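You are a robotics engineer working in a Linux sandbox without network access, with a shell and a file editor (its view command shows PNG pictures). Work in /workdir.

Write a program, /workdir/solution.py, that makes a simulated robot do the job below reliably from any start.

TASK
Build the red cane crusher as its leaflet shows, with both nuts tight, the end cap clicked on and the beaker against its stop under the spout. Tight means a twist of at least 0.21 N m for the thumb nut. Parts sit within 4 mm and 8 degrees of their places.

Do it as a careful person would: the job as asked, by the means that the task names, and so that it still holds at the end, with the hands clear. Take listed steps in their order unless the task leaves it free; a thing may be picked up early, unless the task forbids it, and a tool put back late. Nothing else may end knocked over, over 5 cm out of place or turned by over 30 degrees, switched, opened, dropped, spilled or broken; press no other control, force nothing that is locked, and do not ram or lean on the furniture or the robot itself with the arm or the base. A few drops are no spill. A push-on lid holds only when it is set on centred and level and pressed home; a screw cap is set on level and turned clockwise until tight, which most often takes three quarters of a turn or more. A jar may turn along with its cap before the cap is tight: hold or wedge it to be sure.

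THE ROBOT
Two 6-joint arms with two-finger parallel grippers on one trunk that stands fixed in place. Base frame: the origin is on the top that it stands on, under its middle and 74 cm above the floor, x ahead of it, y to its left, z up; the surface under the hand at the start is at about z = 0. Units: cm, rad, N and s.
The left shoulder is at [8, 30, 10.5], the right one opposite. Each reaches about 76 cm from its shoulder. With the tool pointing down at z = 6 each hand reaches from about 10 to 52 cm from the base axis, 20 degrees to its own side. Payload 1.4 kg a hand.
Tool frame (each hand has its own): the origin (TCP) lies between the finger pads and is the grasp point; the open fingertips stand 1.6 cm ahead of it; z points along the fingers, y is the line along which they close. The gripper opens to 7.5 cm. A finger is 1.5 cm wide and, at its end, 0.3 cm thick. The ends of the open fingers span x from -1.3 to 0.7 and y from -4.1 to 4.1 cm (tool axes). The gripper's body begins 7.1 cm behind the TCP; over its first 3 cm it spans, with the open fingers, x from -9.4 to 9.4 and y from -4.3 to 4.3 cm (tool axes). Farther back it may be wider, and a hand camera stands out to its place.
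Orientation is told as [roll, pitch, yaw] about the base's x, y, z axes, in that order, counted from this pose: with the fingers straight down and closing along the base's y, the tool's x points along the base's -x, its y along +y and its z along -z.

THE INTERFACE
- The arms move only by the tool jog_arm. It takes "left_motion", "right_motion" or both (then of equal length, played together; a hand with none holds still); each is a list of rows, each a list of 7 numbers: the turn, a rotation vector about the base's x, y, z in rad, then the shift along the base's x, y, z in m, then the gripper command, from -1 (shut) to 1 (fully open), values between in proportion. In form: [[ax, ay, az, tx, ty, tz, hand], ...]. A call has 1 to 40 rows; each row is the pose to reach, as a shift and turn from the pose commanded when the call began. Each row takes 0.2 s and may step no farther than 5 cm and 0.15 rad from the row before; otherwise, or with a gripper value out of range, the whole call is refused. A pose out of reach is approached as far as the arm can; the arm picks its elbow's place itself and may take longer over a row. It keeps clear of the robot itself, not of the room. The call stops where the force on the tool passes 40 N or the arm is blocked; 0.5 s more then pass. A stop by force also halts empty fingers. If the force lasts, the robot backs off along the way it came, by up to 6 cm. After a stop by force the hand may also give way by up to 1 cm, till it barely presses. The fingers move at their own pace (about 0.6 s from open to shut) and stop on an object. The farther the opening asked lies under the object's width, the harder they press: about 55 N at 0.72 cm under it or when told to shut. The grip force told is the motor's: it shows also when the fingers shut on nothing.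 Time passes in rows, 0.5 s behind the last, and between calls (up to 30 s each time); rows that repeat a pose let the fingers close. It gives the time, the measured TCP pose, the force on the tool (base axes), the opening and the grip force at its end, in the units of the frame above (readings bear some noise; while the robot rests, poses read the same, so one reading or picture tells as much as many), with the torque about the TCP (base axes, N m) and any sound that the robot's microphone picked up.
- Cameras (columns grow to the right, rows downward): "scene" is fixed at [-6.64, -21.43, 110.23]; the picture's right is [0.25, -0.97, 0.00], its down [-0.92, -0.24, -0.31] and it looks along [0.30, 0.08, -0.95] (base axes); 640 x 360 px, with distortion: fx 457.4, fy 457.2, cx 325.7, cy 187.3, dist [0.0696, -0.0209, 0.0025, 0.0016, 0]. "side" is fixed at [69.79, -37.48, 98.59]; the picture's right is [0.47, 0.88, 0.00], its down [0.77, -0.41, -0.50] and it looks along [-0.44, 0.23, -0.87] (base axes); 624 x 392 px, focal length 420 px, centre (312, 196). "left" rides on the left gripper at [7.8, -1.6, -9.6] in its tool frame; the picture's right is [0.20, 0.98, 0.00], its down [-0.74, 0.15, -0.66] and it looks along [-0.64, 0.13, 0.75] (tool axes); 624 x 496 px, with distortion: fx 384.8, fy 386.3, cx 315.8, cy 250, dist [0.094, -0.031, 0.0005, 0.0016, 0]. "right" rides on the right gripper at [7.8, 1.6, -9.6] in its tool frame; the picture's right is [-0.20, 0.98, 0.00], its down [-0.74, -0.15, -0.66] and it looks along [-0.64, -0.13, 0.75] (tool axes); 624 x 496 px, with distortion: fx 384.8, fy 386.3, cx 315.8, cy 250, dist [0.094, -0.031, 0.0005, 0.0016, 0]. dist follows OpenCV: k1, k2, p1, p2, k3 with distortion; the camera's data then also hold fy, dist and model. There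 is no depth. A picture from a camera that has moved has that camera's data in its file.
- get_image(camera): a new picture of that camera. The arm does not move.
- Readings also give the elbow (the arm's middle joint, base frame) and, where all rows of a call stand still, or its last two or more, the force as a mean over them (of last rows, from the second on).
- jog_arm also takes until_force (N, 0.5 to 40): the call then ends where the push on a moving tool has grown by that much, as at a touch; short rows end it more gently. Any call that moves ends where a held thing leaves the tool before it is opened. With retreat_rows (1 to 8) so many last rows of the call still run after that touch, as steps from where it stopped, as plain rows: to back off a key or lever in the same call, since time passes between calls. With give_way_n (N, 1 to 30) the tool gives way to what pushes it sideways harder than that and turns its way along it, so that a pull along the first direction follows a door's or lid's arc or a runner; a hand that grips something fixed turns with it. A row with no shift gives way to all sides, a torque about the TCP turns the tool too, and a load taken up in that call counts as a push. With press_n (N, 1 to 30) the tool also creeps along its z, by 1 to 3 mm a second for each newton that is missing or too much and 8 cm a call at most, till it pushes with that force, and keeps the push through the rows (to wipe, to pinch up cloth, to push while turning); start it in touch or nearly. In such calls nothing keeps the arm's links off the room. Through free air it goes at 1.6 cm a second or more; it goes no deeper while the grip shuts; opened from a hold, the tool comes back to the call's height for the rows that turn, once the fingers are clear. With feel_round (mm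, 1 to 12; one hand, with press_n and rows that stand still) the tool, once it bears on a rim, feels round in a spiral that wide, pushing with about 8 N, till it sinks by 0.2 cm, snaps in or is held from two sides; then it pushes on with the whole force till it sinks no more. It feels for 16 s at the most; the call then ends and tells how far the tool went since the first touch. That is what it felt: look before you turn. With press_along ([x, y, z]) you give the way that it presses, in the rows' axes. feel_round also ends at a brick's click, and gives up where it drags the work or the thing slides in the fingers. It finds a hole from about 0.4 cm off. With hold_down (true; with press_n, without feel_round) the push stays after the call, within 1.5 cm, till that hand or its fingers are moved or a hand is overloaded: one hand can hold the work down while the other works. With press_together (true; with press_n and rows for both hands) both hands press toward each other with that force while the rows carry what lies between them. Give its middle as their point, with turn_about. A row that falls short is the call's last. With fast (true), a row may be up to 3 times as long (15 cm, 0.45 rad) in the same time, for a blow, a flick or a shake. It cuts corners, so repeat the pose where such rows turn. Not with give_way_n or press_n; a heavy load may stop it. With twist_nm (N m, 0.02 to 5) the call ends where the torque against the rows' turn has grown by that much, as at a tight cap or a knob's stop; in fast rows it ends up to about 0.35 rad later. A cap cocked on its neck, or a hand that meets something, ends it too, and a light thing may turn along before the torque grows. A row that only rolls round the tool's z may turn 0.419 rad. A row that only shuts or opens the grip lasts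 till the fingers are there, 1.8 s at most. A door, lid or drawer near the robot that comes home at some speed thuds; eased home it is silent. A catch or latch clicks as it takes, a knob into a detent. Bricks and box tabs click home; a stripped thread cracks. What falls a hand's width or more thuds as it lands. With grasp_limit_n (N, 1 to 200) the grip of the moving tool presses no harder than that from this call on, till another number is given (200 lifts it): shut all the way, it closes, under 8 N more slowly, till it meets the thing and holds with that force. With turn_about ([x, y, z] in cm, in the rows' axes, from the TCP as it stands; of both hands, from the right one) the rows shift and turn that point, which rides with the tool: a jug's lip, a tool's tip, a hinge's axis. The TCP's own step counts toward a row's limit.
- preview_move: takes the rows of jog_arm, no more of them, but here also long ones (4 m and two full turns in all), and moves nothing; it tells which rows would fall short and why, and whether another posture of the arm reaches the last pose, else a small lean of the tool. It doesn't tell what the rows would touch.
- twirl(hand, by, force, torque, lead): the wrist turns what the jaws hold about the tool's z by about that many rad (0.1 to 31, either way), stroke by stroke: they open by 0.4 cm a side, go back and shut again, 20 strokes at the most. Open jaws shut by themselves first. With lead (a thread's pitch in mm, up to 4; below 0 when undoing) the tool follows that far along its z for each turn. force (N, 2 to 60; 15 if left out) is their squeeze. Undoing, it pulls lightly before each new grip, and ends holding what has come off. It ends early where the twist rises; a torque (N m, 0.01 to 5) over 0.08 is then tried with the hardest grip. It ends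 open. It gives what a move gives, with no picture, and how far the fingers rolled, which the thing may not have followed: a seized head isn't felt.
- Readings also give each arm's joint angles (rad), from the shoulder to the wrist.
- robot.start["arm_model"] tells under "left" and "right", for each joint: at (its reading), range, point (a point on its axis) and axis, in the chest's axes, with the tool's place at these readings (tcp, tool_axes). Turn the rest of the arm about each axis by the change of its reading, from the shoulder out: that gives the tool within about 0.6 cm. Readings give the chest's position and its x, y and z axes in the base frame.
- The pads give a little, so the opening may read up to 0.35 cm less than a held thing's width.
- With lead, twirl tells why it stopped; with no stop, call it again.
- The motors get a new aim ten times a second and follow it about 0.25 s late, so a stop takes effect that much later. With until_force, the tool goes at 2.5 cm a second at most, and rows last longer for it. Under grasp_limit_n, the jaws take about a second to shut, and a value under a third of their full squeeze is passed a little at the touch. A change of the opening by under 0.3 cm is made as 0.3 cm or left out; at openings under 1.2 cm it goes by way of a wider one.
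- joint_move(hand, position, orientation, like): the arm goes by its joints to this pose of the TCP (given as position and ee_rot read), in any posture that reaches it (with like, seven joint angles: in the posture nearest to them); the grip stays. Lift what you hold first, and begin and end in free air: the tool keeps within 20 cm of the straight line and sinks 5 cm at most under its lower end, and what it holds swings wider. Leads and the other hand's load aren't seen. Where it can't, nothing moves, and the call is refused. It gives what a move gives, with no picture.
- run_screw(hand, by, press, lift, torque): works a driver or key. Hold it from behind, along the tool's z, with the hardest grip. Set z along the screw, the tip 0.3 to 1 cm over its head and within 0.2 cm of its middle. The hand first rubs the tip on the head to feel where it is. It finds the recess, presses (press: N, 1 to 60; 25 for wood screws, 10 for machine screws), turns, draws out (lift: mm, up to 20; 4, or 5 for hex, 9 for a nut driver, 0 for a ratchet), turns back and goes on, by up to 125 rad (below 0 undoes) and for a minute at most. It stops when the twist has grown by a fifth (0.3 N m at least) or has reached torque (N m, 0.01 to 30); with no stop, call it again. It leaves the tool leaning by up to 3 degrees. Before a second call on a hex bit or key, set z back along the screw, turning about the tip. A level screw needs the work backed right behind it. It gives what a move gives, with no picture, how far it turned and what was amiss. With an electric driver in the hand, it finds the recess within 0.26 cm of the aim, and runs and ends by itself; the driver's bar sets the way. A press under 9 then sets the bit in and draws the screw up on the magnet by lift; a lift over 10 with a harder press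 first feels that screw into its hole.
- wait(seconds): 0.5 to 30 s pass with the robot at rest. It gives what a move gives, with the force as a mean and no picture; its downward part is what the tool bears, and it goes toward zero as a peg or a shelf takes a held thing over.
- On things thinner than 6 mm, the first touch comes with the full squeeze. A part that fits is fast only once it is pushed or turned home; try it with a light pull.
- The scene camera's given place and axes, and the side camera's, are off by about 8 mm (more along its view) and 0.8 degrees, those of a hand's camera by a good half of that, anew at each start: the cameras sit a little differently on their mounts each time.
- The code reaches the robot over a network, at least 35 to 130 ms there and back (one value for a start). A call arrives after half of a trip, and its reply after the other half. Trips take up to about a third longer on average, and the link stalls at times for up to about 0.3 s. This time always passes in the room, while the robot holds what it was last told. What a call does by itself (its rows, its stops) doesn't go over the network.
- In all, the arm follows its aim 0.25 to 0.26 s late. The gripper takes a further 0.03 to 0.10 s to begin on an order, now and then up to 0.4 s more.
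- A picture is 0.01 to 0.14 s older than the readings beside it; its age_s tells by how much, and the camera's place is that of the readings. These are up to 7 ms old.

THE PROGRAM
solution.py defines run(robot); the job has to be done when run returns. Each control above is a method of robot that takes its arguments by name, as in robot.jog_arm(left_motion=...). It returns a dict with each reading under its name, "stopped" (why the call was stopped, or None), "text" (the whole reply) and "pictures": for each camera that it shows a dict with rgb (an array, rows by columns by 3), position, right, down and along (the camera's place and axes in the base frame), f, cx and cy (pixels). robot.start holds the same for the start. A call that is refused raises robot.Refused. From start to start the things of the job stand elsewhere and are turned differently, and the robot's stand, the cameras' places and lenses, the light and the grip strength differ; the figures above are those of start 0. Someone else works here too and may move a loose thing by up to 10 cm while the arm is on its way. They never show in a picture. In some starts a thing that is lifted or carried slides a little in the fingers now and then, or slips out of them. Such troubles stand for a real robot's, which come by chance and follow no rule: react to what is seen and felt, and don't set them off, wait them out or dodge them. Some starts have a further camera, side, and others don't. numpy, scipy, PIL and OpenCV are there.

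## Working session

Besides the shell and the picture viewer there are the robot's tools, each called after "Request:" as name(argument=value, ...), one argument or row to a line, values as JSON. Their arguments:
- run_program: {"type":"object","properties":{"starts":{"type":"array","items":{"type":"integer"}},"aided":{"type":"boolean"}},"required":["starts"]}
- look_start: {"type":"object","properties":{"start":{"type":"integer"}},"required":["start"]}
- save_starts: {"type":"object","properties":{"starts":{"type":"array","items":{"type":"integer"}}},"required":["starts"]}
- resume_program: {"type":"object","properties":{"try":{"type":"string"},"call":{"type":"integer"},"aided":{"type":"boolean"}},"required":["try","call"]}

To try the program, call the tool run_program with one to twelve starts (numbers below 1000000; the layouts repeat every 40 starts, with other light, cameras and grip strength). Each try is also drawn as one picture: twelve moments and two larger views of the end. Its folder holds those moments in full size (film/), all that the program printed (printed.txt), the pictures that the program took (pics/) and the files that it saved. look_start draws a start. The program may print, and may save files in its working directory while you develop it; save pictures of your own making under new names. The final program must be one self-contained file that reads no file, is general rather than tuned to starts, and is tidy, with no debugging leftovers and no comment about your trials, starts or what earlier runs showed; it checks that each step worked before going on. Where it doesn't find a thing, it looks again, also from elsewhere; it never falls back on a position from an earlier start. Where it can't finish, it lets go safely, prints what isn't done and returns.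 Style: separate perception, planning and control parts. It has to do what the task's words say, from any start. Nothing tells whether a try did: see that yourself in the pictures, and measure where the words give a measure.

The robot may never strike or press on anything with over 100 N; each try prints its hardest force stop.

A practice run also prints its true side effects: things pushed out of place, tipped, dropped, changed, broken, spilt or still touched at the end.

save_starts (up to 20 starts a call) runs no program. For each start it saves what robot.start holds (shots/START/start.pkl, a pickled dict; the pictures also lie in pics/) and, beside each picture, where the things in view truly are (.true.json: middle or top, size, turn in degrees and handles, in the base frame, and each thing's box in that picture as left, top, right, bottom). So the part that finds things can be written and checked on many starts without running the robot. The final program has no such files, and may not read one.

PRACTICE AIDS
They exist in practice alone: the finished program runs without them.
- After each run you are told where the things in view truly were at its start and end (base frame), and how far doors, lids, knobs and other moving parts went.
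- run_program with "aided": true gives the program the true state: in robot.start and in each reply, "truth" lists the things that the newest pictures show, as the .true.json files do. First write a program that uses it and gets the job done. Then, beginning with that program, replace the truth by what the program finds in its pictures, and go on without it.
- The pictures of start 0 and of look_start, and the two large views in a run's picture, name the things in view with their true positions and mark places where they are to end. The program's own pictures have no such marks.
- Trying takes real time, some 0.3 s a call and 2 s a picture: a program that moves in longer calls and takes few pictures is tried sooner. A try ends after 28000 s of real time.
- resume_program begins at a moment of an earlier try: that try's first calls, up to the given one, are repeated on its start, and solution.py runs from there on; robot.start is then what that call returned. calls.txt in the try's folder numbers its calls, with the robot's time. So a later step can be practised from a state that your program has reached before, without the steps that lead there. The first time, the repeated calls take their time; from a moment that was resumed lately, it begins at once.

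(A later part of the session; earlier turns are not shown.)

```bash
cd /workdir; cat src/l_build.py; cat src/k_work.py
```

```text
# ======================================================================================================================
# Control: the job
# ======================================================================================================================

class Builder(Worker):
    """Works through the leaflet's steps, checks each, and sets right what goes wrong."""

    def __init__(self, robot):
        super().__init__(robot)
        self.done, self.leg, self.misses = 0, None, 0
        self.turns_left, self.aligned = 8, False

    def build(self):
        self.survey()
        for seat in SEATS:
            self.persist(seat)
            self.done += 1

    def persist(self, seat, patience=15):
        """Does a seat's step, again and again if need be."""
        while True:
            try:
                self.complete(seat)
                break
            except SETBACKS as trouble:
                log("TROUBLE", trouble)
                patience -= 5 if isinstance(trouble, Lost) else 1
                if patience <= 0:
                    raise
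                self.recover(seat)
        for arm in self.arms.values():
            arm.start_afresh()

    def complete(self, seat):
        if seat.kind is CAP and not self.scene.fitted(CRANK_SEAT):
            self.complete(CRANK_SEAT)
        self.fill(seat)
        part = self.scene.fitted(seat)
        if seat.kind is NUT:
            Screwing(self, part).tighten()
        if seat.kind in (CRANK, CAP):
            self.align_crank()
        if seat.kind is CAP and "pop" in self.drive.sounds:
            part.loosen(part.frame.world())
            raise Trouble("the end cap has come off")

    def fill(self, seat):
        """Gets a part into a seat, by way of the table where no one hold will do."""
        for _ in range(7):
            if self.scene.fitted(seat):
                return
            if not self.held:
                leg = self.choose_leg(seat)
                log("LEG", SEATS.index(seat), leg.part.kind.name, leg.hand, leg.part.middle(), np.arctan2(-leg.hold[2, 0], -leg.hold[2, 2]) / DEG, leg.grip.point, leg.rest is not None, leg.drag, leg.effort)
                self.leg, self.misses = leg, 0
                self.pick(leg)
            (hand, part), = self.held.items()
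            if part.kind is not seat.kind:
                self.put_aside(hand)
            elif self.leg.drag is not None:
                self.let_go(hand)
                self.withdraw(hand)
            elif self.misses % 3 == 2 or self.leg.grip.slack:
                self.put_aside(hand)
            elif self.leg.rest:
                self.put(hand, [self.leg.rest])
            elif self.leg.then:
                log("PASS", self.leg.then.hand, self.leg.then.grip.point, np.arctan2(-self.leg.then.hold[2, 0], -self.leg.then.hold[2, 2]) / DEG)
                self.hand_over(self.leg.then)
                self.leg, self.misses = self.leg.then, 0
            else:
                Fitting(self, hand, seat).insert()
                self.confirm(part)
        raise Trouble(f"the {seat.kind.name} does not get to its seat")

    def choose_leg(self, seat):
        """The first leg towards a seat. If there is none, one of the parts for it is to be looked at afresh; if that
        does not help, the arms may come nearer to the robot's body, from which the robot itself keeps them."""
        self.retrieve(seat.kind)
        try:
            return plan_leg(self.arms, self.scene, seat)
        except Trouble:
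            for part in self.scene.loose(seat.kind)[:1]:
                self.forget(part)
                for arm in self.arms.values():
                    arm.shy[BODY] = max(arm.shy[BODY] - 0.6 * (self.misses > 1), -1.2)
            raise

    def confirm(self, part):
        """Checks that a part sits in its seat. If it does not, it counts as loose or as lost."""
        scene, seat = self.scene, part.seat

        def look_closely():
            self.check_base()
            part.sit(seat, scene.base)
            return find_in_seat(scene, part, self.view(part, (17, 28), 3))

        at = find_in_seat(scene, part, [self.drive.picture(hand) for hand in HANDS])
        if at is None or not sits_well(seat, at):
            at = look_closely()
        if at is None:
            self.forget(part)
            self.retrieve(part.kind)
            if part.kind not in scene.missing():
                raise Trouble(f"the {part.kind.name} has fallen from its seat")
            scene.parts.append(part)
            at = look_closely()
        if at is None:
            self.forget(part)
            raise Lost(f"the {part.kind.name} is not to be seen in its seat")
        part.loosen(scene.base.frame.at @ at)
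        if not sits_well(seat, at):
            raise Trouble(f"the {part.kind.name} does not sit well")
        part.sit(seat, scene.base, 0.25)

    def align_crank(self):
        """Turns the crank if it does not point as the leaflet shows."""
        scene, crank = self.scene, self.scene.fitted(CRANK_SEAT)
        while True:
            at, seat = find_in_seat(scene, crank, self.view(crank, (22, 34))), crank.seat
            self.aligned = at is not None and abs(yaw_of(at)) < 3.5 * DEG
            if self.aligned or not self.turns_left:
                return
            self.turns_left -= 1
            if at is not None:
                turn = np.clip(-yaw_of(at), -0.8, 0.8)
                turns = turn_about(carry(scene.base.frame.at, seat.place), rot_about(Z, np.linspace(0, turn, 12)))
                leg = Handling(self.arms, scene, crank).turning_leg(turns[[0, 6, -1]] @ crank.frame.world())
                log("TURN", turn / DEG, leg.hand, leg.grip.point)
                self.take(leg)
                try:
                    self.drive.play(leg.hand, self.arms[leg.hand].joints_for(turns @ self.drive.tool(leg.hand)))
                finally:
                    self.let_go(leg.hand).sit(seat, scene.base, 0.5)
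                self.withdraw(leg.hand)

    def recover(self, seat):
        """Takes stock after a step that failed."""
        if self.tried:
            self.arms[self.tried[0]].failed_in.append(self.tried[1])
        self.tried, self.misses, self.floor = None, self.misses + 1, 0.0
        for hand in HANDS:
            with contextlib.suppress(*SETBACKS):
                if hand in self.held and not self.holds(hand):
                    self.forget(self.let_go(hand))
                self.withdraw(hand)
        with contextlib.suppress(*SETBACKS):
            self.check_base()
            if seat.kind is CAP and self.scene.fitted(CRANK_SEAT) and not self.scene.fitted(seat):
                self.confirm(self.scene.fitted(CRANK_SEAT))

    def leave(self):
        """Sets down what is held and takes the hands clear."""
        for hand in HANDS * 4:
            with contextlib.suppress(*SETBACKS):
                if hand in self.held and not self.holds(hand):
                    self.forget(self.let_go(hand))
                if hand in self.held:
                    self.put_aside(hand)
            with contextlib.suppress(*SETBACKS):
                self.park(hand)


def run(robot):
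    builder = Builder(robot)
    try:
        builder.build()
    except SETBACKS as trouble:
        print(f"Stopped: {trouble}. Not done:", ", ".join(seat.kind.name for seat in SEATS[builder.done:]))
    else:
        if not builder.aligned:
            print("Not done: the crank is not seen to point as the leaflet shows.")
    finally:
        builder.leave()
class Worker(Scout):
    """Takes parts up and sets them down, guided by the hands' cameras. `tried` is the hand that last set about such a
    thing, with its posture."""
    tried = None

    def sighted(self, part, picture, span, lying):
        """Corrects the pose of a part, lying or in the air, by a fresh picture. Tells whether that shows it."""
        fit, frame = find_nearby(part, picture, self.scene.screens([part]), span, lying)
        moved = carry(frame.at, part.kind.shape.middle) - part.middle()
        log("sighted", part.kind.name, moved, fit)
        if fit > np.interp(norm(moved), (0.4, 0.9), (0.12, 0.42)):
            part.frame = frame
        return part.frame is frame

    def take(self, leg, alone=True):
        """Shuts a hand on a part in a leg's hold. Unless it is `alone`, the other arm has to stay where it is."""
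        part, hand, drive = leg.part, leg.hand, self.drive
        grasp = part.frame.world() @ leg.hold
        self.tried = hand, self.arms[hand].joints_for(grasp)
        opening, back = self.approach(hand, part, leg.grip, grasp)
        self.go(hand, self.arms[hand].joints_for(shifted(grasp, back)), opening, alone)
        for share, span in ((0.3, 1.0), (0.0, 0.3)):
            before = part.frame.world()
            if not (self.sighted(part, drive.picture(hand), span, alone) or part.seat or not alone):
                raise Missed(f"the {part.kind.name} is not where it was")
            grasp = follows(part.kind, before, part.frame.world(), leg.grip.point) @ grasp
            drive.reach(hand, shifted(grasp, share * back))
        log("at grasp", step_between(drive.tool(hand), grasp)[3:])
        if self.pinch(hand, part, leg.grip) > 0.2 and leg.grip.past:
            drive.fingers(hand, max(opening, drive.opening(hand) + 0.5))
            axis = part.frame.world()[:3, 2]
            drive.reach(hand, shifted(grasp, -0.25 * axis * np.sign(axis @ grasp[:3, 2])))
            self.pinch(hand, part, leg.grip)
        self.take_over(hand, part, leg.grip)

    def pick(self, leg):
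        shift = way_off(self.scene, leg.part) if leg.drag is None else leg.drag
        try:
            self.take(leg)
        except Missed:
            self.withdraw(leg.hand)
            self.forget(leg.part)
            raise
        self.drive.load[leg.hand] = leg.part.kind.mass
        self.drive.reach(leg.hand, shifted(self.drive.tool(leg.hand), shift))

    def hand_over(self, leg):
        """Passes a held part to the other hand, which takes it in a leg's hold."""
        drive, part, taker, giver = self.drive, leg.part, leg.hand, OTHER[leg.hand]
        self.check_hold(giver)
        holds = {giver: inverse(self.in_tool(giver)), taker: leg.hold}
        spaces = {hand: Space(self.arms[hand], self.riding(hand), self.scene.solids()) for hand in HANDS}
        self.go(giver, self.arms[giver].joints_for(meeting_pose(spaces, holds, self.rng) @ holds[giver]))
        self.check_hold(giver)
        at, riding = drive.tool(giver) @ self.in_tool(giver), self.held.pop(giver).frame
        part.loosen(at)
        self.scene.parts.append(part)
        try:
            self.take(leg, False)
        except Trouble:
            with contextlib.suppress(Trouble):
                self.withdraw(taker)
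            self.scene.parts.remove(part)
            part.frame, self.held[giver] = riding, part
            raise
        drive.load[taker] = part.kind.mass
        drive.relax(giver)
        drive.fingers(giver, FULL_OPENING)
        drive.reach(giver, drive.tool(giver) @ pose(-5 * Z))
        self.park(giver)

    def check_hold(self, hand, least=0.14):
        """Finds the held part's pose in the fingers; returns the picture that told it."""
        part = self.held[hand]
        if not self.holds(hand):
            raise Trouble(f"the {part.kind.name} has slipped from the fingers")
        picture = self.drive.picture(hand)
        if find_in_hand(part, [picture], self.arms[hand].mount()) < least:
            raise Trouble(f"the {part.kind.name} has shifted in the fingers")
        return picture

    def put(self, hand, rests):
        """Sets the held part down on the table, in the first of the rests that the hand can take it to."""
        drive, arm, kind = self.drive, self.arms[hand], self.held[hand].kind
        self.check_hold(hand, -1.0)
        turns = {0: np.arange(0, 360, 5), 1: np.zeros(1), 12: np.arange(15, 360, 30)}[kind.fold] * DEG
        for let_go, lying in rests:
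            with contextlib.suppress(Trouble):
                at = best_pose(arm, self.scene.solids(), self.in_tool(hand), drive.opening(hand) + 0.9,
                               let_go @ spin(turns), (0.1 * Z, 2.5 * Z))
                break
        else:
            raise Trouble(f"no place to set the {kind.name} down")
        tool = at @ inverse(self.in_tool(hand))
        self.tried = hand, arm.joints_for(tool)
        self.go(hand, arm.joints_for(shifted(tool, 2.5 * Z)))
        drive.reach(hand, shifted(tool, -0.25 * Z), 3.0)
        log("put", step_between(tool, drive.tool(hand))[3:])
        part = self.let_go(hand, 1.4)
        drive.play(hand, [drive.wish[hand]] * 4)
        part.frame.at = lying @ inverse(let_go) @ at if kind.fold else lying
        self.withdraw(hand)
        if not np.allclose(let_go, lying):
            self.forget(part)

    def put_aside(self, hand):
        part = self.held[hand]
        self.put(hand, itertools.chain(rests_for(self.scene, part), topples_for(self.scene, part, self.rng)))


class Fitting:
    """Brings the part that a hand holds into its seat, while the other hand's camera watches."""

    def __init__(self, worker, hand, seat):
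        self.worker, self.hand, self.seat = worker, hand, seat
        self.drive, self.scene, self.arm, self.part = worker.drive, worker.scene, worker.arms[hand], worker.held[hand]
        self.out = self.scene.base.frame.at[:3, :3] @ seat.out
        self.seated, self.watched = None, False
        self.places = (np.array([(x, 0, 0) for x, _ in STUDS]) if seat.kind is PLATE
                       else 0.7 * heading(np.arange(4) * np.pi / 2))

    def mesh_turn(self, at):
        """The least turn with which a gear in a pose meshes with the gear on the long shaft."""
        mate = next((part for part in self.scene.parts if part.kind is GEAR and part.seat
                     and part.seat.shaft is ROLL_SEATS[0]), None)
        if mate is None or self.seat.kind is not GEAR:
            return 0.0
        between = np.arctan2(*(at[:3, 3] - mate.middle())[1::-1])
        return wrap(2 * between - yaw_of(mate.frame.world()) - yaw_of(at) + np.pi / 12, np.pi / 6)

    def posture(self, distance):
        return self.arm.joints_for(shifted(self.seated, distance * self.out))

    def arrive(self):
        """Takes the part to where it waits before the first gate, and the other camera to a view of it."""
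        worker, hand, seat = self.worker, self.hand, self.seat
        worker.check_hold(hand)
        turns = np.zeros(1) if seat.kind.fold == 1 else np.arange(96) * np.pi / 48
        poses = self.scene.base.frame.at @ pose(seat.place) @ spin(turns)
        poses = poses @ spin(np.array([self.mesh_turn(at) for at in poses]))
        at = best_pose(self.arm, self.scene.solids(), worker.in_tool(hand), self.drive.opening(hand), poses,
                       way_in(self.scene, seat))
        self.seated = at @ inverse(worker.in_tool(hand))
        worker.tried = hand, self.posture(seat.gates[0])
        waiting = np.array([self.posture(seat.gates[0] + more) for more in (0.8, 1.1, 1.4, 1.7)])
        merits = worker.space(hand).clearance(waiting, 0.8) + 0.02 * np.arange(4) * (self.arm.room(waiting) > 0.04)
        worker.go(hand, waiting[merits.argmax()])
        self.watch(at)

    def watch(self, at):
        worker, hand, other, seat = self.worker, self.hand, OTHER[self.hand], self.seat
        postures = [self.drive.joints(hand), self.posture(seat.gates[0] / 2), self.posture(seat.drop)]
        middles, radii = (np.concatenate(each) for each in zip(*[worker.balls(hand, q) for q in postures]))
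        space = Space(worker.arms[other], hand_balls(other, FULL_OPENING), self.scene.solids(), (middles, radii))
        points = np.concatenate([carry(at, self.places) + (gate + more) * self.out
                                 for gate, more in ((seat.gates[0], 0.8), (seat.gates[0], 0.0), (seat.gates[-1], 0.0))])
        eye = carry(self.drive.tool(hand), self.arm.mount()[:3, 3])
        for q in side_views(space, self.drive.lenses[other], self.drive.balls(hand), points, eye, self.scene.screens(),
                            self.drive.joints(other), worker.rng):
            with contextlib.suppress(Trouble):
                if travel_between(q, self.drive.joints(other)) > 0.02:
                    worker.go(other, q, FULL_OPENING, tidy=False)
                self.watched = True
                return
        worker.make_room(hand, postures)

    def measure(self, gate):
        """Finds in fresh pictures the tool's pose, as the arm's model has it, in which the part is seated. Tells how
        far the hindmost of the part's places has still to go."""
        part, seat, base = self.part, self.seat, self.scene.base
        pictures = [self.worker.check_hold(self.hand)]
        if self.watched:
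            pictures.append(self.drive.picture(OTHER[self.hand]))
        modelled, found = pictures[0].frame.at, find_crusher(self.scene, pictures, part)
        if found[base][0] < 0.3:
            raise Trouble("the crusher is not where it was")
        if self.watched and found[part][0] < 0.55:
            find_in_hand(part, pictures, self.arm.mount(), self.scene.screens())
            find_crusher(self.scene, pictures, part)
        into_model = modelled @ inverse(pictures[0].frame.at)
        goal = base.frame.at @ pose(seat.place)
        if seat.shaft and gate == seat.gates[0]:
            top = carry(self.scene.fitted(seat.shaft).frame.world(), (seat.place[2] + gate - seat.shaft.place[2]) * Z)
            goal = shifted(goal, (top - goal[:3, 3]) * [1, 1, 0])
        log("off", (at := inverse(goal) @ part.frame.world())[:3, 3], "tilt", at[:2, 2] / DEG, "yaw", yaw_of(at) / DEG)
        move = follows(part.kind, part.frame.world(), goal, (0, 0, 0))
        move = turn_about(goal[:3, 3], rot_about(Z, self.mesh_turn(move @ part.frame.world()))) @ move
        self.seated = into_model @ move @ inverse(into_model) @ self.drive.tool(self.hand)
        places = carry(part.frame.world(), self.places)
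        log("to go", (places - carry(move, places)) @ self.out)
        return np.max((places - carry(move, places)) @ self.out)

    def offset(self):
        """How far the part has still to go along its way, and its shift across the way."""
        origin = self.worker.in_tool(self.hand)[:3, 3]
        offset = carry(self.drive.tool(self.hand), origin) - carry(self.seated, origin)
        return offset @ self.out, offset - (offset @ self.out) * self.out

    def slide(self, distance):
        """Moves the part on to a distance from its seat, a short way at a time, till something stops it."""
        while True:
            aim = max(distance, self.offset()[0] - 1.8)
            self.drive.reach(self.hand, shifted(self.seated, aim * self.out), 3.5)
            log("slide", aim, *self.offset(), self.drive.readings[self.hand + "_ft_force"])
            if aim == distance or self.offset()[0] > aim + 1.0:
                return

    def run_up(self, gate):
        """The distance from the seat at which the hand best sets out for a gate."""
        distances = gate + np.array((0.3, 0.6, 0.9, 1.2) if gate == self.seat.gates[0] else (0.3, 0.6))
        postures = np.array([self.posture(distance) for distance in distances])
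        space = Space(self.arm, hand_balls(self.hand, self.drive.opening(self.hand)), self.scene.solids())
        merits = space.clearance(postures, 0.2) + 0.05 * distances * (self.arm.room(postures) > 0.02)
        return distances[merits.argmax()]

    def peck(self, gate, distance, aside):
        """Draws the part back from a gate and moves it on to a distance from its seat, shifted aside."""
        drive, hand = self.drive, self.hand
        up = drive.line(hand, shifted(self.seated, aside + self.run_up(gate) * self.out), step=0.7)
        down = drive.line(hand, shifted(self.seated, aside + distance * self.out), self.arm.tool(up[-1]), 0.5)
        drive.play(hand, [*up, up[-1], *down])

    def enter(self, gate):
        """Gets the part past one of its seat's gates. After a miss it aims anew, and then a little round about."""
        drive, hand, seat, aside = self.drive, self.hand, self.seat, np.zeros(3)
        low = max(gate - 0.7, seat.drop - 0.2)
        if gate != seat.gates[0]:
            self.slide(gate + 0.5)
        for misses in range(7):
            if misses or gate == seat.gates[0] or seat.kind in (GEAR, PLATE):
                self.measure(gate)
            if misses:
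                self.peck(gate, gate + 0.3, 0 * Z)
                aside = 0.15 * (misses > 1) * np.cross(heading(2.5 * misses), self.out) - 0.7 * self.offset()[1]
            self.peck(gate, low, aside)
            if gate - 0.35 <= self.offset()[0] < gate - 0.05:
                drive.reach(hand, shifted(self.seated, aside + (low - 0.35) * self.out), 2.5)
            log("peck", gate, *self.offset(), drive.readings[hand + "_ft_force"], drive.opening(hand))
            if self.offset()[0] < gate - 0.35:
                plain = not misses and norm(self.offset()[1]) < 0.35 and (seat.kind, gate) != (PLATE, seat.gates[-1])
                if plain or self.measure(gate) < gate - 0.15 and norm(self.offset()[1]) < 0.6:
                    return
            drive.reach(hand, shifted(drive.tool(hand), max(gate + 0.4 - self.offset()[0], 0.2) * self.out), 3.5)
        raise Trouble(f"the {seat.kind.name} does not go in")

    def insert(self):
        """Brings the part into its seat and lets it go. If it does not go in, it is drawn back."""
        worker, seat = self.worker, self.seat
        self.arrive()
        self.drive.sounds.clear()
        try:
            for gate in seat.gates:
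                self.enter(gate)
            self.slide(seat.drop - 0.25)
            if seat.kind is CAP and not self.snapped():
                self.press()
        except Trouble as trouble:
            log("  in fitting:", trouble)
            if worker.holds(self.hand):
                self.drive.push[self.hand] = np.zeros(3)
                self.drive.reach(self.hand, shifted(self.seated, (seat.gates[0] + 0.8) * self.out), 3.5)
                raise
        worker.let_go(self.hand).sit(seat, self.scene.base)
        worker.withdraw(self.hand)

    def snapped(self):
        return bool({"snap", "click"} & {*self.drive.sounds})

    def press(self):
        """Pushes the part home, harder and harder, till it snaps, the arm is at its limit or the fingers slip."""
        drive, hand = self.drive, self.hand
        for force in range(6, 52, 3):
            before = self.offset()[0]
            drive.push[hand] = -force * self.out
            stopped = drive.play(hand, [self.posture(0.0)] * 3)
            log("press", force, *self.offset(), drive.readings[hand + "_ft_force"], drive.sounds)
            if self.snapped():
                return
            if stopped or self.offset()[0] < before - 0.8 or norm(self.offset()[1]) > 0.6 + 0.03 * force:
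                break
        raise Trouble(f"the {self.seat.kind.name} does not snap on")


class Screwing:
    """Turns a thumb nut down its stud, stroke by stroke, with a leaning hand."""
    OPEN, TWIST = 4.1, 0.42

    def __init__(self, worker, nut):
        self.worker, self.drive, self.scene, self.nut = worker, worker.drive, worker.scene, nut
        self.at = self.scene.base.frame.at @ pose((*nut.seat.place[:2], PLATE_TOP + 0.2))
        solids = self.scene.solids([nut])
        plans = {hand: longest_stroke(Space(worker.arms[hand], hand_balls(hand, self.OPEN), solids), self.at)
                 for hand in HANDS}
        self.hand = min(plans, key=lambda hand: plans[hand][0])
        self.tools = plans[self.hand][1]
        if self.tools is None:
            raise Trouble("no hand can turn the thumb nut")
        self.arm = worker.arms[self.hand]
        log("stroke", self.hand, 7.5 * (len(self.tools) - 1), np.arccos(-self.tools[0][2, 2]) / DEG, plans[self.hand][0])

    def sight(self):
        """Finds the nut's height over the plate, and sets the stroke about the nut as the hand's camera sees it."""
        picture = self.drive.picture(self.hand)
        modelled, self.nut.frame.cov = picture.frame.at, doubt(np.array([0.5, 0.5, 1]) * DEG, (0.03, 0.03, 0.3))
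        find_crusher(self.scene, [picture])
        at = modelled @ inverse(picture.frame.at) @ self.scene.base.frame.at
        shift = carry(at, (*self.nut.seat.place[:2], PLATE_TOP + 0.2)) - self.at[:3, 3]
        self.at, self.tools = shifted(self.at, shift), shifted(self.tools, shift)
        log("nut", shift, self.nut.frame.at[2, 3] - PLATE_TOP)
        return self.nut.frame.at[2, 3] - PLATE_TOP

    def arrive(self):
        worker, grasp = self.worker, self.tools[len(self.tools) // 2]
        worker.tried = self.hand, self.arm.joints_for(grasp)
        worker.make_room(self.hand, self.arm.joints_for(self.tools))
        back = worker.approach(self.hand, self.nut, NUT.grips[0], grasp)[1]
        worker.go(self.hand, self.arm.joints_for(shifted(grasp, back)), self.OPEN)
        self.sight()
        self.drive.reach(self.hand, self.tools[len(self.tools) // 2])
        self.swing_back()

    def postures(self, step):
        """The stroke's postures, a step of turn apart."""
        turns = -np.arange(0, (len(self.tools) - 1) * np.pi / 24, step)
        return self.arm.joints_for(turn_about(self.at[:3, 3], rot_about(Z, turns)) @ self.tools[0])

    def swing_back(self):
        """Opens the fingers and takes them back to the stroke's start."""
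        self.drive.relax(self.hand)
        self.drive.fingers(self.hand, self.OPEN)
        postures = self.postures(7.5 * DEG)
        self.drive.play(self.hand, postures[travel_between(postures, self.drive.joints(self.hand)).argmin()::-1])

    def grip(self):
        self.drive.fingers(self.hand, 2.0)
        if not 2.4 < self.drive.opening(self.hand) < 3.2:
            self.drive.fingers(self.hand, self.OPEN)
            raise Trouble("the fingers did not get the thumb nut")

    def twist(self):
        return self.drive.readings[f"{self.hand}_moment"][2]

    def run_down(self):
        """Turns the nut till it bears on the plate. Returns the twist that the arm reads when the nut runs free."""
        free, height, turned, stops = [0.05], self.sight(), 0.0, 0
        for _ in range(90):
            self.grip()
            stopped = self.drive.play(self.hand, self.postures((6 if height > 0.25 else 3) * DEG), twist_nm=0.25)
            free += [self.twist()] * (not stopped)
            self.swing_back()
            turned, stops = turned + len(self.tools) * np.pi / 24, stops + 1 if stopped else 0
            if stopped or turned > 2.5 * np.pi:
                before, height, turned = height, self.sight(), 0.0
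                if stopped and height < (0.1 if stops < 3 else 0.33):
                    return np.median(free)
                if not stopped and height > max(before - 0.04, 0.3):
                    break
        if height > THREAD - 0.15:
            self.nut.loosen(self.nut.frame.world())
        raise Trouble("the thumb nut does not run down its stud")

    def tighten(self):
        self.arrive()
        wanted = self.run_down() + self.TWIST
        for _ in range(4):
            self.grip()
            for posture in self.postures(2 * DEG):
                if self.drive.play(self.hand, [posture] * 2) or self.twist() > wanted:
                    break
            twist = self.twist()
            log("twist", twist, wanted)
            self.drive.relax(self.hand)
            self.drive.fingers(self.hand, self.OPEN)
            if twist > wanted:
                self.nut.frame.at, self.nut.frame.cov = pose((*self.nut.seat.place[:2], PLATE_TOP)), doubt(0.01, 0.03)
                return
            self.swing_back()
        raise Trouble("the thumb nut does not get tight")
```

```bash
cd /workdir; cat src/i_drive.py; cat src/j_hands.py; sed -n 470,520p runs/036_start46/log.txt | cut -c1-150; grep -c "^miss" runs/036_start*/log.txt
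```

```text
# ======================================================================================================================
# Control: moving the arms
# ======================================================================================================================

class Driver:
    """Moves the arms, keeps their readings and takes their pictures. Postures are true joints unless called read."""
    STIFFNESS = np.array([250.0, 250.0, 250.0, 10.0, 10.0, 10.0])
    LAG = np.array([0.05, 0.1, 0.1, 0.28, 0.25, 0.3]) * DEG

    def __init__(self, robot):
        self.robot, self.readings = robot, dict(robot.start)
        self.lenses = {hand: robot.start["pictures"][hand] for hand in HANDS}
        self.arms, self.drawn = ({hand: Arm(hand) for hand in HANDS} for _ in range(2))
        self.aim = {hand: self.read(hand) for hand in HANDS}
        self.lead = {hand: np.zeros(6) for hand in HANDS}
        self.push = {hand: np.zeros(3) for hand in HANDS}
        self.asked = dict.fromkeys(HANDS, FULL_OPENING)
        self.load = dict.fromkeys(HANDS, 0.0)
        self.wish = {hand: self.joints(hand) for hand in HANDS}
        self.sounds, self.halted = [], set()

    def read(self, hand):
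        axes = Rotation.from_euler("xyz", self.readings[f"{hand}_ee_rot"]).as_matrix() @ TOOL_DOWN
        return self.drawn[hand].joints_for(pose(self.readings[f"{hand}_position"], axes))

    def joints(self, hand):
        return self.arms[hand].true_joints(self.read(hand), self.load[hand])

    def give(self, hand, q):
        """By how much the load and the push keep the joints from their aims."""
        arm = self.arms[hand]
        pushing = self.push[hand] @ arm.jacobian(q, arm.tool(q)[..., :3, 3])[..., 3:, :] / 100
        return (arm.torques(q, self.load[hand]) - arm.torques(q) - pushing) / self.STIFFNESS

    def relax(self, hand):
        """Aims the arm where it is, so that it neither bears nor presses on anything."""
        q = self.joints(hand)
        self.load[hand], self.push[hand] = 0.0, np.zeros(3)
        self.play(hand, [q] * 2)

    def tool(self, hand):
        return self.arms[hand].tool(self.joints(hand))

    def opening(self, hand):
        return self.readings[f"{hand}_opening"]

    def balls(self, hand):
        return self.arms[hand].balls(self.joints(hand), hand_balls(hand, self.opening(hand)))

    def picture(self, hand):
        shot = self.robot.get_image(camera=hand)["pictures"][hand]
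        frame = Frame(self.tool(hand) @ self.arms[hand].mount(), doubt(0.2 * DEG, 0.08))
        return Picture(shot, hand, self.read(hand), frame, [self.balls(each) for each in HANDS])

    def play(self, hand, postures, openings=None, **options):
        """Aims at one posture after the other, 0.2 s each. Returns why the arm stopped early, or None. After such a
        stop, the arm takes its load up again by and by."""
        postures = np.array(postures)
        if np.isnan(postures).any():
            raise Trouble(f"the {hand} arm cannot reach there")
        ramp = min(len(postures), 6) if hand in self.halted else 1
        shares = np.minimum(np.arange(1, len(postures) + 1) / ramp, 1)[:, None]
        aims = self.arms[hand].read_joints(postures, self.load[hand]) - shares * self.give(hand, postures)
        self.halted.discard(hand)
        for aim, step in zip(aims, np.diff(postures, axis=0, prepend=[self.wish[hand]])):
            self.lead[hand] = np.clip(self.lead[hand] + step, -self.LAG, self.LAG)
            aim[:] = np.clip(aim + self.lead[hand], JOINT_LOW - 0.012, JOINT_HIGH + 0.012)
        self.wish[hand] = postures[-1]
        openings = np.broadcast_to(self.asked[hand] if openings is None else openings, len(aims))
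        steps = step_between(*(self.drawn[hand].tool(q) for q in (np.r_[[self.aim[hand]], aims[:-1]], aims)))
        counts = np.ceil(np.maximum(norm(steps[:, :3]) / 0.135, norm(steps[:, 3:]) / 4.5) + 1e-9).astype(int)
        aims = np.concatenate([np.linspace(a, b, count + 1)[1:]
                               for a, b, count in zip([self.aim[hand], *aims], aims, counts)])
        openings = np.repeat(np.clip(openings, 0, FULL_OPENING), counts)
        for first in range(0, len(aims), 40):
            part = slice(first, first + 40)
            rows = step_between(self.drawn[hand].tool(self.aim[hand]), self.drawn[hand].tool(aims[part]))
            rows = np.c_[rows[:, :3], rows[:, 3:] / 100, 2 * openings[part] / FULL_OPENING - 1]
            try:
                reply = self.robot.jog_arm(**{f"{hand}_motion": rows.tolist()}, **options)
            except self.robot.Refused as refusal:
                raise Trouble(f"a move of the {hand} arm was refused ({refusal})") from refusal
            self.readings = {**self.readings, **reply}
            self.sounds += [reply["heard"]] if reply.get("heard") else []
            self.aim[hand], self.asked[hand] = aims[part][-1], openings[part][-1]
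            stopped = reply["stopped"] or next((key for key in reply if "as far as" in key or "short" in key), None)
            if stopped:
                for what in BODY, OTHER_ARM:
                    self.arms[hand].shy[what] += 1.0 * (f"meet the {what}" in reply["text"])
                self.aim[hand], self.wish[hand] = self.read(hand), self.joints(hand)
                self.halted.add(hand)
                return stopped
        return None

    def fingers(self, hand, opening):
        self.play(hand, [self.wish[hand]] * 3, opening)

    def follow(self, hand, way, speed=20.0, opening=None):
        """Goes along postures in free air at about `speed` cm a second, slowing down at each of them."""
        if len(way) < 2:
            return
        postures = []
        for a, b in zip(way, way[1:]):
            sweep = np.abs(b - a) @ [35, 30, 28, 20, 15, 10]
            count = int(np.ceil(0.62 * sweep / (0.2 * speed))) + 1
            share = np.linspace(0, 1, count + 1)[1:, None]
            postures += list(a + (b - a) * (0.4 * share + 0.6 * share ** 2 * (3 - 2 * share)))
        stopped = self.play(hand, postures + [way[-1]], opening) or self.true_up(hand)
        if stopped:
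            reached = travel_between(np.array(postures), self.joints(hand)).argmin()
            if "reach" in stopped and reached > 1:
                self.play(hand, postures[max(reached - 4, 0):reached][::-1])
            raise Trouble(f"the {hand} arm stopped on its way ({stopped})")

    def true_up(self, hand):
        """If an arm in free air rests well off its aim, the robot has moved that aim; this sets it right again."""
        miss = step_between(self.tool(hand), self.arms[hand].tool(self.wish[hand]))
        log("miss" * int(norm(miss[3:]) > 0.45), hand, miss * [57, 57, 57, 1, 1, 1], self.readings[f"{hand}_ft_force"])
        if max(norm(miss[3:]), 15 * norm(miss[:3])) < 0.7 or norm(self.readings[f"{hand}_ft_force"]) > 12:
            return None
        self.aim[hand] = self.aim[hand] + self.joints(hand) - self.wish[hand]
        return self.play(hand, [self.wish[hand]] * 2)

    def line(self, hand, goal, start=None, step=0.5):
        """The postures that take the tool straight to a pose."""
        arm = self.arms[hand]
        start = arm.tool(self.wish[hand]) if start is None else start
        whole = step_between(start, goal)
        count = int(max(norm(whole[3:]), 12 * norm(whole[:3])) / step) + 1
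        q = arm.joints_for(nudged(start, whole * np.linspace(0, 1, count + 1)[1:, None]))
        if arm.room(q).min() < -0.01:
            raise Trouble(f"the {hand} arm cannot reach along its line")
        return q

    def reach(self, hand, goal, speed=5.0):
        """Takes the tool straight to a pose nearby."""
        stopped = self.play(hand, self.line(hand, goal, step=0.2 * speed))
        if stopped:
            raise Trouble(f"the {hand} arm stopped on its way ({stopped})")


PARK = np.array([-1.1, -0.3, 1.25, 1.4, 1.57, 0.0])
FREE = 2.3


class Hands:
    """Moves the hands among the things on the table, and takes and lets go of parts."""

    def __init__(self, robot):
        self.drive, self.rng = Driver(robot), np.random.default_rng(0)
        self.arms, self.scene, self.held = self.drive.arms, Scene(), {}
        self.unseen, self.floor = [block((43, 90), (-100, 100), (0, 27.5))], 19.0
        self.last_seen = None

    def holds(self, hand):
        """Whether there is something between the fingers."""
        drive = self.drive
        return drive.readings[f"{hand}_grip_force"] > 4 and drive.opening(hand) > drive.asked[hand] + 0.08

    def forget(self, part):
        """Takes a part off the scene, to be sought round where it was."""
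        self.scene.parts.remove(part)
        self.last_seen = part.kind, part.middle()

    def in_tool(self, hand):
        """The held part's pose in the tool frame."""
        return self.arms[hand].mount() @ self.held[hand].frame.at

    def riding(self, hand, *openings):
        balls = [hand_balls(hand, opening) for opening in openings or [self.drive.opening(hand)]]
        if hand in self.held:
            own = self.held[hand].kind.balls
            balls.append(np.c_[carry(self.in_tool(hand), own[:, :3]), own[:, 3]])
        return np.concatenate(balls)

    def balls(self, hand, q=None):
        return self.arms[hand].balls(self.drive.joints(hand) if q is None else q, self.riding(hand))

    def space(self, hand, *openings, without=()):
        return Space(self.arms[hand], self.riding(hand, *openings), self.scene.solids(without) + self.unseen,
                     self.balls(OTHER[hand]), self.floor)

    def park(self, hand):
        if travel_between(self.drive.joints(hand), PARK) > 0.1:
            self.go(hand, PARK, tidy=False)

    def make_room(self, hand, postures):
        """Parks the other arm if it stands near any of the postures."""
        near = Space(self.arms[hand], self.riding(hand), [], self.balls(OTHER[hand]), floor=-99)
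        alone = Space(self.arms[hand], self.riding(hand), [], floor=-99)
        if np.any(near.clearance(postures, 3.0) < alone.clearance(postures, 3.0) - 0.01):
            self.park(OTHER[hand])

    def go(self, hand, goal, opening=None, tidy=True):
        """Takes an arm to a posture, clear of everything; the fingers change their opening in free air."""
        drive, start = self.drive, self.drive.joints(hand)
        if tidy:
            self.make_room(hand, start + (goal - start) * np.linspace(0.2, 1, 9)[:, None])
        openings = [drive.opening(hand)] + [opening] * (opening is not None)
        space, wide = self.space(hand), self.space(hand, *openings)
        unfound = {kind for kind in self.scene.missing() if kind.shape.size > 3}
        laden = hand in self.held and travel_between(start, goal) > 0.6 and unfound <= {self.held[hand].kind}
        if not laden and wide.line_is_free(start, goal, np.clip(wide.clearance([start, goal]).min() - 0.05, 0.8, FREE)):
            drive.follow(hand, [start, goal], opening=opening)
            return
        out = space.way_out(start, 1.0, self.rng)
        out += wide.way_out(out[-1], FREE, self.rng)[1:]
        into = wide.way_out(goal, FREE, self.rng)[::-1]
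        try:
            between = laden and wide.low_way(out[-1], into[0], self.rng) or wide.path(out[-1], into[0], self.rng)
        except Trouble:
            if not tidy:
                raise
            self.park(OTHER[hand])
            between = self.space(hand, *openings).path(out[-1], into[0], self.rng)
        drive.follow(hand, out, 7.0)
        drive.follow(hand, between, 14.0 if drive.load[hand] > 0.1 else 20.0, opening)
        drive.follow(hand, into, 7.0)

    def withdraw(self, hand, gap=1.5):
        self.drive.follow(hand, self.space(hand).way_out(self.drive.joints(hand), gap, self.rng), 7.0)

    def approach(self, hand, part, grip, grasp):
        """The opening, and the step back from a grasp, with which the fingers best get round a part."""
        arm, best = self.arms[hand], (-np.inf,)
        up = unit(Z - grasp[:3, 1] * grasp[2, 1])
        backs = [rot_about(grasp[:3, 1], turn) @ unit(share * up - (1 - share) * grasp[:3, 2]) * length
                 for share, turn in ((0, 0), (0.5, 0), (1, 0), (0, 0.5), (0, -0.5)) for length in (5.0, 3.5, 2.5)]
        steps = np.array([0, 0.15, 0.3, 0.5, 0.75, 1])[:, None, None] * backs
        q = arm.joints_for(shifted(grasp, steps)).reshape(-1, 6)
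        for more in (2.0, 1.3, 0.8, 0.5):
            opening = min(grip.width + more, FULL_OPENING)
            space = Space(arm, hand_balls(hand, opening), self.scene.solids())
            gaps = space.clearance(q, 1.5, SLOPE).reshape(6, -1)
            merits = 3 * np.minimum(gaps.min(0), 0.6) + np.minimum(gaps, 0.9).mean(0) + gaps[-1] + 0.1 * norm(backs)
            merits += 0.1 * more - 0.01 * np.arange(len(backs))
            if merits.max() > best[0]:
                best = merits.max(), gaps[:, merits.argmax()].min(), opening, backs[merits.argmax()]
        if best[1] < -GRAZE - 0.1:
            raise Trouble(f"no room for the fingers round the {part.kind.name}")
        return best[2:]

    def pinch(self, hand, part, grip):
        """Shuts the fingers on a part. Tells by how much they then stand wider than the grip's width."""
        self.drive.fingers(hand, max(grip.width - grip.slack - (0.45 if part.kind is BEAKER else 1.0), 0))
        log("closed", part.kind.name, round(self.drive.opening(hand) - grip.width, 2), self.drive.readings[f"{hand}_grip_force"])
        return self.drive.opening(hand) - grip.width

    def take_over(self, hand, part, grip):
        """Checks that the fingers have got a part, which from then on rides with the hand's camera."""
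        drive, kind = self.drive, part.kind
        if not -0.45 - grip.slack < drive.opening(hand) - grip.width < 0.2:
            drive.fingers(hand, min(max(grip.width, drive.opening(hand)) + 1.0, FULL_OPENING))
            raise Missed(f"the fingers did not get the {kind.name}")
        held = inverse(drive.tool(hand)) @ part.frame.world()
        point, axis = carry(held, grip.point), held[:3, 2]
        square = rot_onto(axis, axis if grip.slack else unit(axis * [1, 0, 1]))
        held = shifted(turn_about(point, square) @ held, -point[1] * Y)
        mount = self.arms[hand].mount()
        turn = np.kron(np.eye(2), mount[:3, :3])
        cov = doubt(np.array([0.7, 2, 0.7]) * DEG, (0.12, 0.05, 0.12))
        cov[:3, :3] += np.outer(axis, axis) * (4 * DEG) ** 2 * (kind.fold > 0)
        part.frame = Frame(inverse(mount) @ held, turn.T @ cov @ turn, Frame(drive.tool(hand) @ mount, None))
        self.scene.parts.remove(part)
        self.held[hand] = part

    def let_go(self, hand, more=0.7):
        """Opens the fingers a little; the part stays where it is."""
        part, at = self.held[hand], self.drive.tool(hand) @ self.in_tool(hand)
        self.drive.relax(hand)
        self.drive.fingers(hand, min(self.drive.opening(hand) + 0.1 + more, FULL_OPENING))
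        del self.held[hand]
        part.loosen(at)
        self.scene.parts.append(part)
        return part


miss left [-0.46  0.52 -0.64 -0.17 -0.3   0.36] [-0.3, 0.5, -1.5]
miss left [-0.03  0.51 -0.62 -0.06 -0.35  0.28] [0.9, 1.3, 0.1]
side view 0.64 133
hold 0.64 [ 0.18  0.02 -0.14  0.01 -0.   -0.01] 1
measure l 0.81/316 r 0.76/841 held l 0.58/94 held r 0.45/22 bias [ 0.2   0.14 -0.    0.04 -0.01  0.02] [-0.36  0.18  0.07 -0.03  0.05  0.19]
  v036
off [ 0.16 -0.5   5.  ] tilt [ 0.05 -0.02] yaw 165.61
to go [5. 5. 5. 5.]
peck 3.6 3.37 [ 0.83 -0.04  0.  ] [-6.0, 2.9, 15.8] 2.21
hold 0.64 [ 0.04  1.43 -0.03 -0.03  0.01  0.04] 1
measure l 0.77/273 r 0.76/843 held l 0.59/91 held r 0.44/20 bias [ 0.28  0.12  0.06  0.05 -0.04  0.02] [-0.33  0.16 -0.02 -0.03  0.05  0.13]
  v037
off [-0.85 -0.47  3.81] tilt [ 2.7  -0.21] yaw 167.0
to go [3.84 3.81 3.78 3.8 ]
peck 3.6 2.76 [0.19 0.07 0.  ] [1.3, -0.9, 1.6] 2.21
hold 0.62 [-0.05 -0.17  0.04  0.   -0.   -0.  ] 1
measure l 0.76/334 r 0.76/819 held l 0.57/93 held r 0.55/20 bias [ 0.14  0.07 -0.11  0.05 -0.03 -0.06] [-0.31  0.13  0.06 -0.02  0.02  0.12]
  v038
off [-0.04 -0.06  2.73] tilt [1.39 0.01] yaw 167.71
to go [2.74 2.73 2.71 2.72]
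slide 1.6 1.4 [0.17 0.18 0.  ] [-1.4, 1.2, 0.5]
peck 1.1 0.55 [0.29 0.18 0.  ] [-4.3, 2.1, 8.3] 2.21
slide 0.2 0.47 [0.31 0.12 0.  ] [-3.1, 1.9, 9.9]
miss left [-0.03  0.71 -0.68 -0.17 -0.4   0.29] [-0.5, -0.5, -1.4]
measure l 0.76/259 r 0.75/859 bias [ 0.01  0.25 -0.11  0.12 -0.07 -0.09] [-0.29  0.2   0.14 -0.02  0.02  0.1 ]
  v039
VERIFY bush 0.75 122.58 [-0.08  0.01  0.06] [-0.65  0.03] 168.26
== checkpoint 641 s12 t=1293 cpu=190
real 1772
plan thumb nut 0.6 0.9
LEG 12 thumb nut left [16.41  0.33  1.96] 22.5 (0, 0, 1.0) False None 1.44
miss left [ 0.08  0.62 -0.47 -0.23 -0.43  0.32] [-0.4, -0.2, -1.8]
miss left [ 0.56  0.62 -0.43 -0.12 -0.41  0.31] [0.8, -1.4, 1.6]
sighted thumb nut [-0.01  0.06  0.03] 0.97
sighted thumb nut [-0.05 -0.01  0.04] 0.97
at grasp [-0.11 -0.33  0.27]
closed thumb nut -0.02 54.8
hold 0.94 [ 0.07 -0.09 -0.03 -0.01 -0.01 -0.04] 1
miss left [ 0.46  0.62 -0.62 -0.11 -0.4   0.37] [1.2, -1.6, 0.4]
miss left [-0.24  0.71 -0.88 -0.15 -0.48  0.15] [0.4, -0.2, 0.4]
miss left [-0.26  0.81 -0.66 -0.15 -0.39  0.26] [0.4, -0.1, -0.5]
side view 0.8 8
hold 0.92 [ 0.15  0.46 -0.07  0.01 -0.    0.  ] 1
measure l 0.90/166 r 0.72/639 held l 0.92/75 held r 0.56/19 bias [-0.2  -0.1   0.    0.02  0.06 -0.09] [ 0.22 -0.26  0.1  -0.02 -0.01 -0.1 ]
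  v040
off [ 0.03 -0.48  2.11] tilt [0.14 0.18] yaw -104.32
to go [2.11 2.11 2.1  2.11]
peck 0.75 0.28 [0.21 0.42 0.  ] [-4.8, 3.3, 21.1] 2.88
hold 0.8 [ 0.06  0.27 -0.03  0.01 -0.01 -0.01] 1
measure l 0.82/206 r 0.73/617 held l 0.79/80 held r 0.67/10 bias [-0.43 -0.59  0.05 -0.13  0.03  0.27] [ 0.24 -0.24 -0.05 -0.02 -0.01 -0.12]
  v041
runs/036_start46/log.txt:60
runs/036_start47/log.txt:1
runs/036_start48/log.txt:1
runs/036_start49/log.txt:18
runs/036_start50/log.txt:1
runs/036_start51/log.txt:5
runs/036_start53/log.txt:4
runs/036_start54/log.txt:6
```

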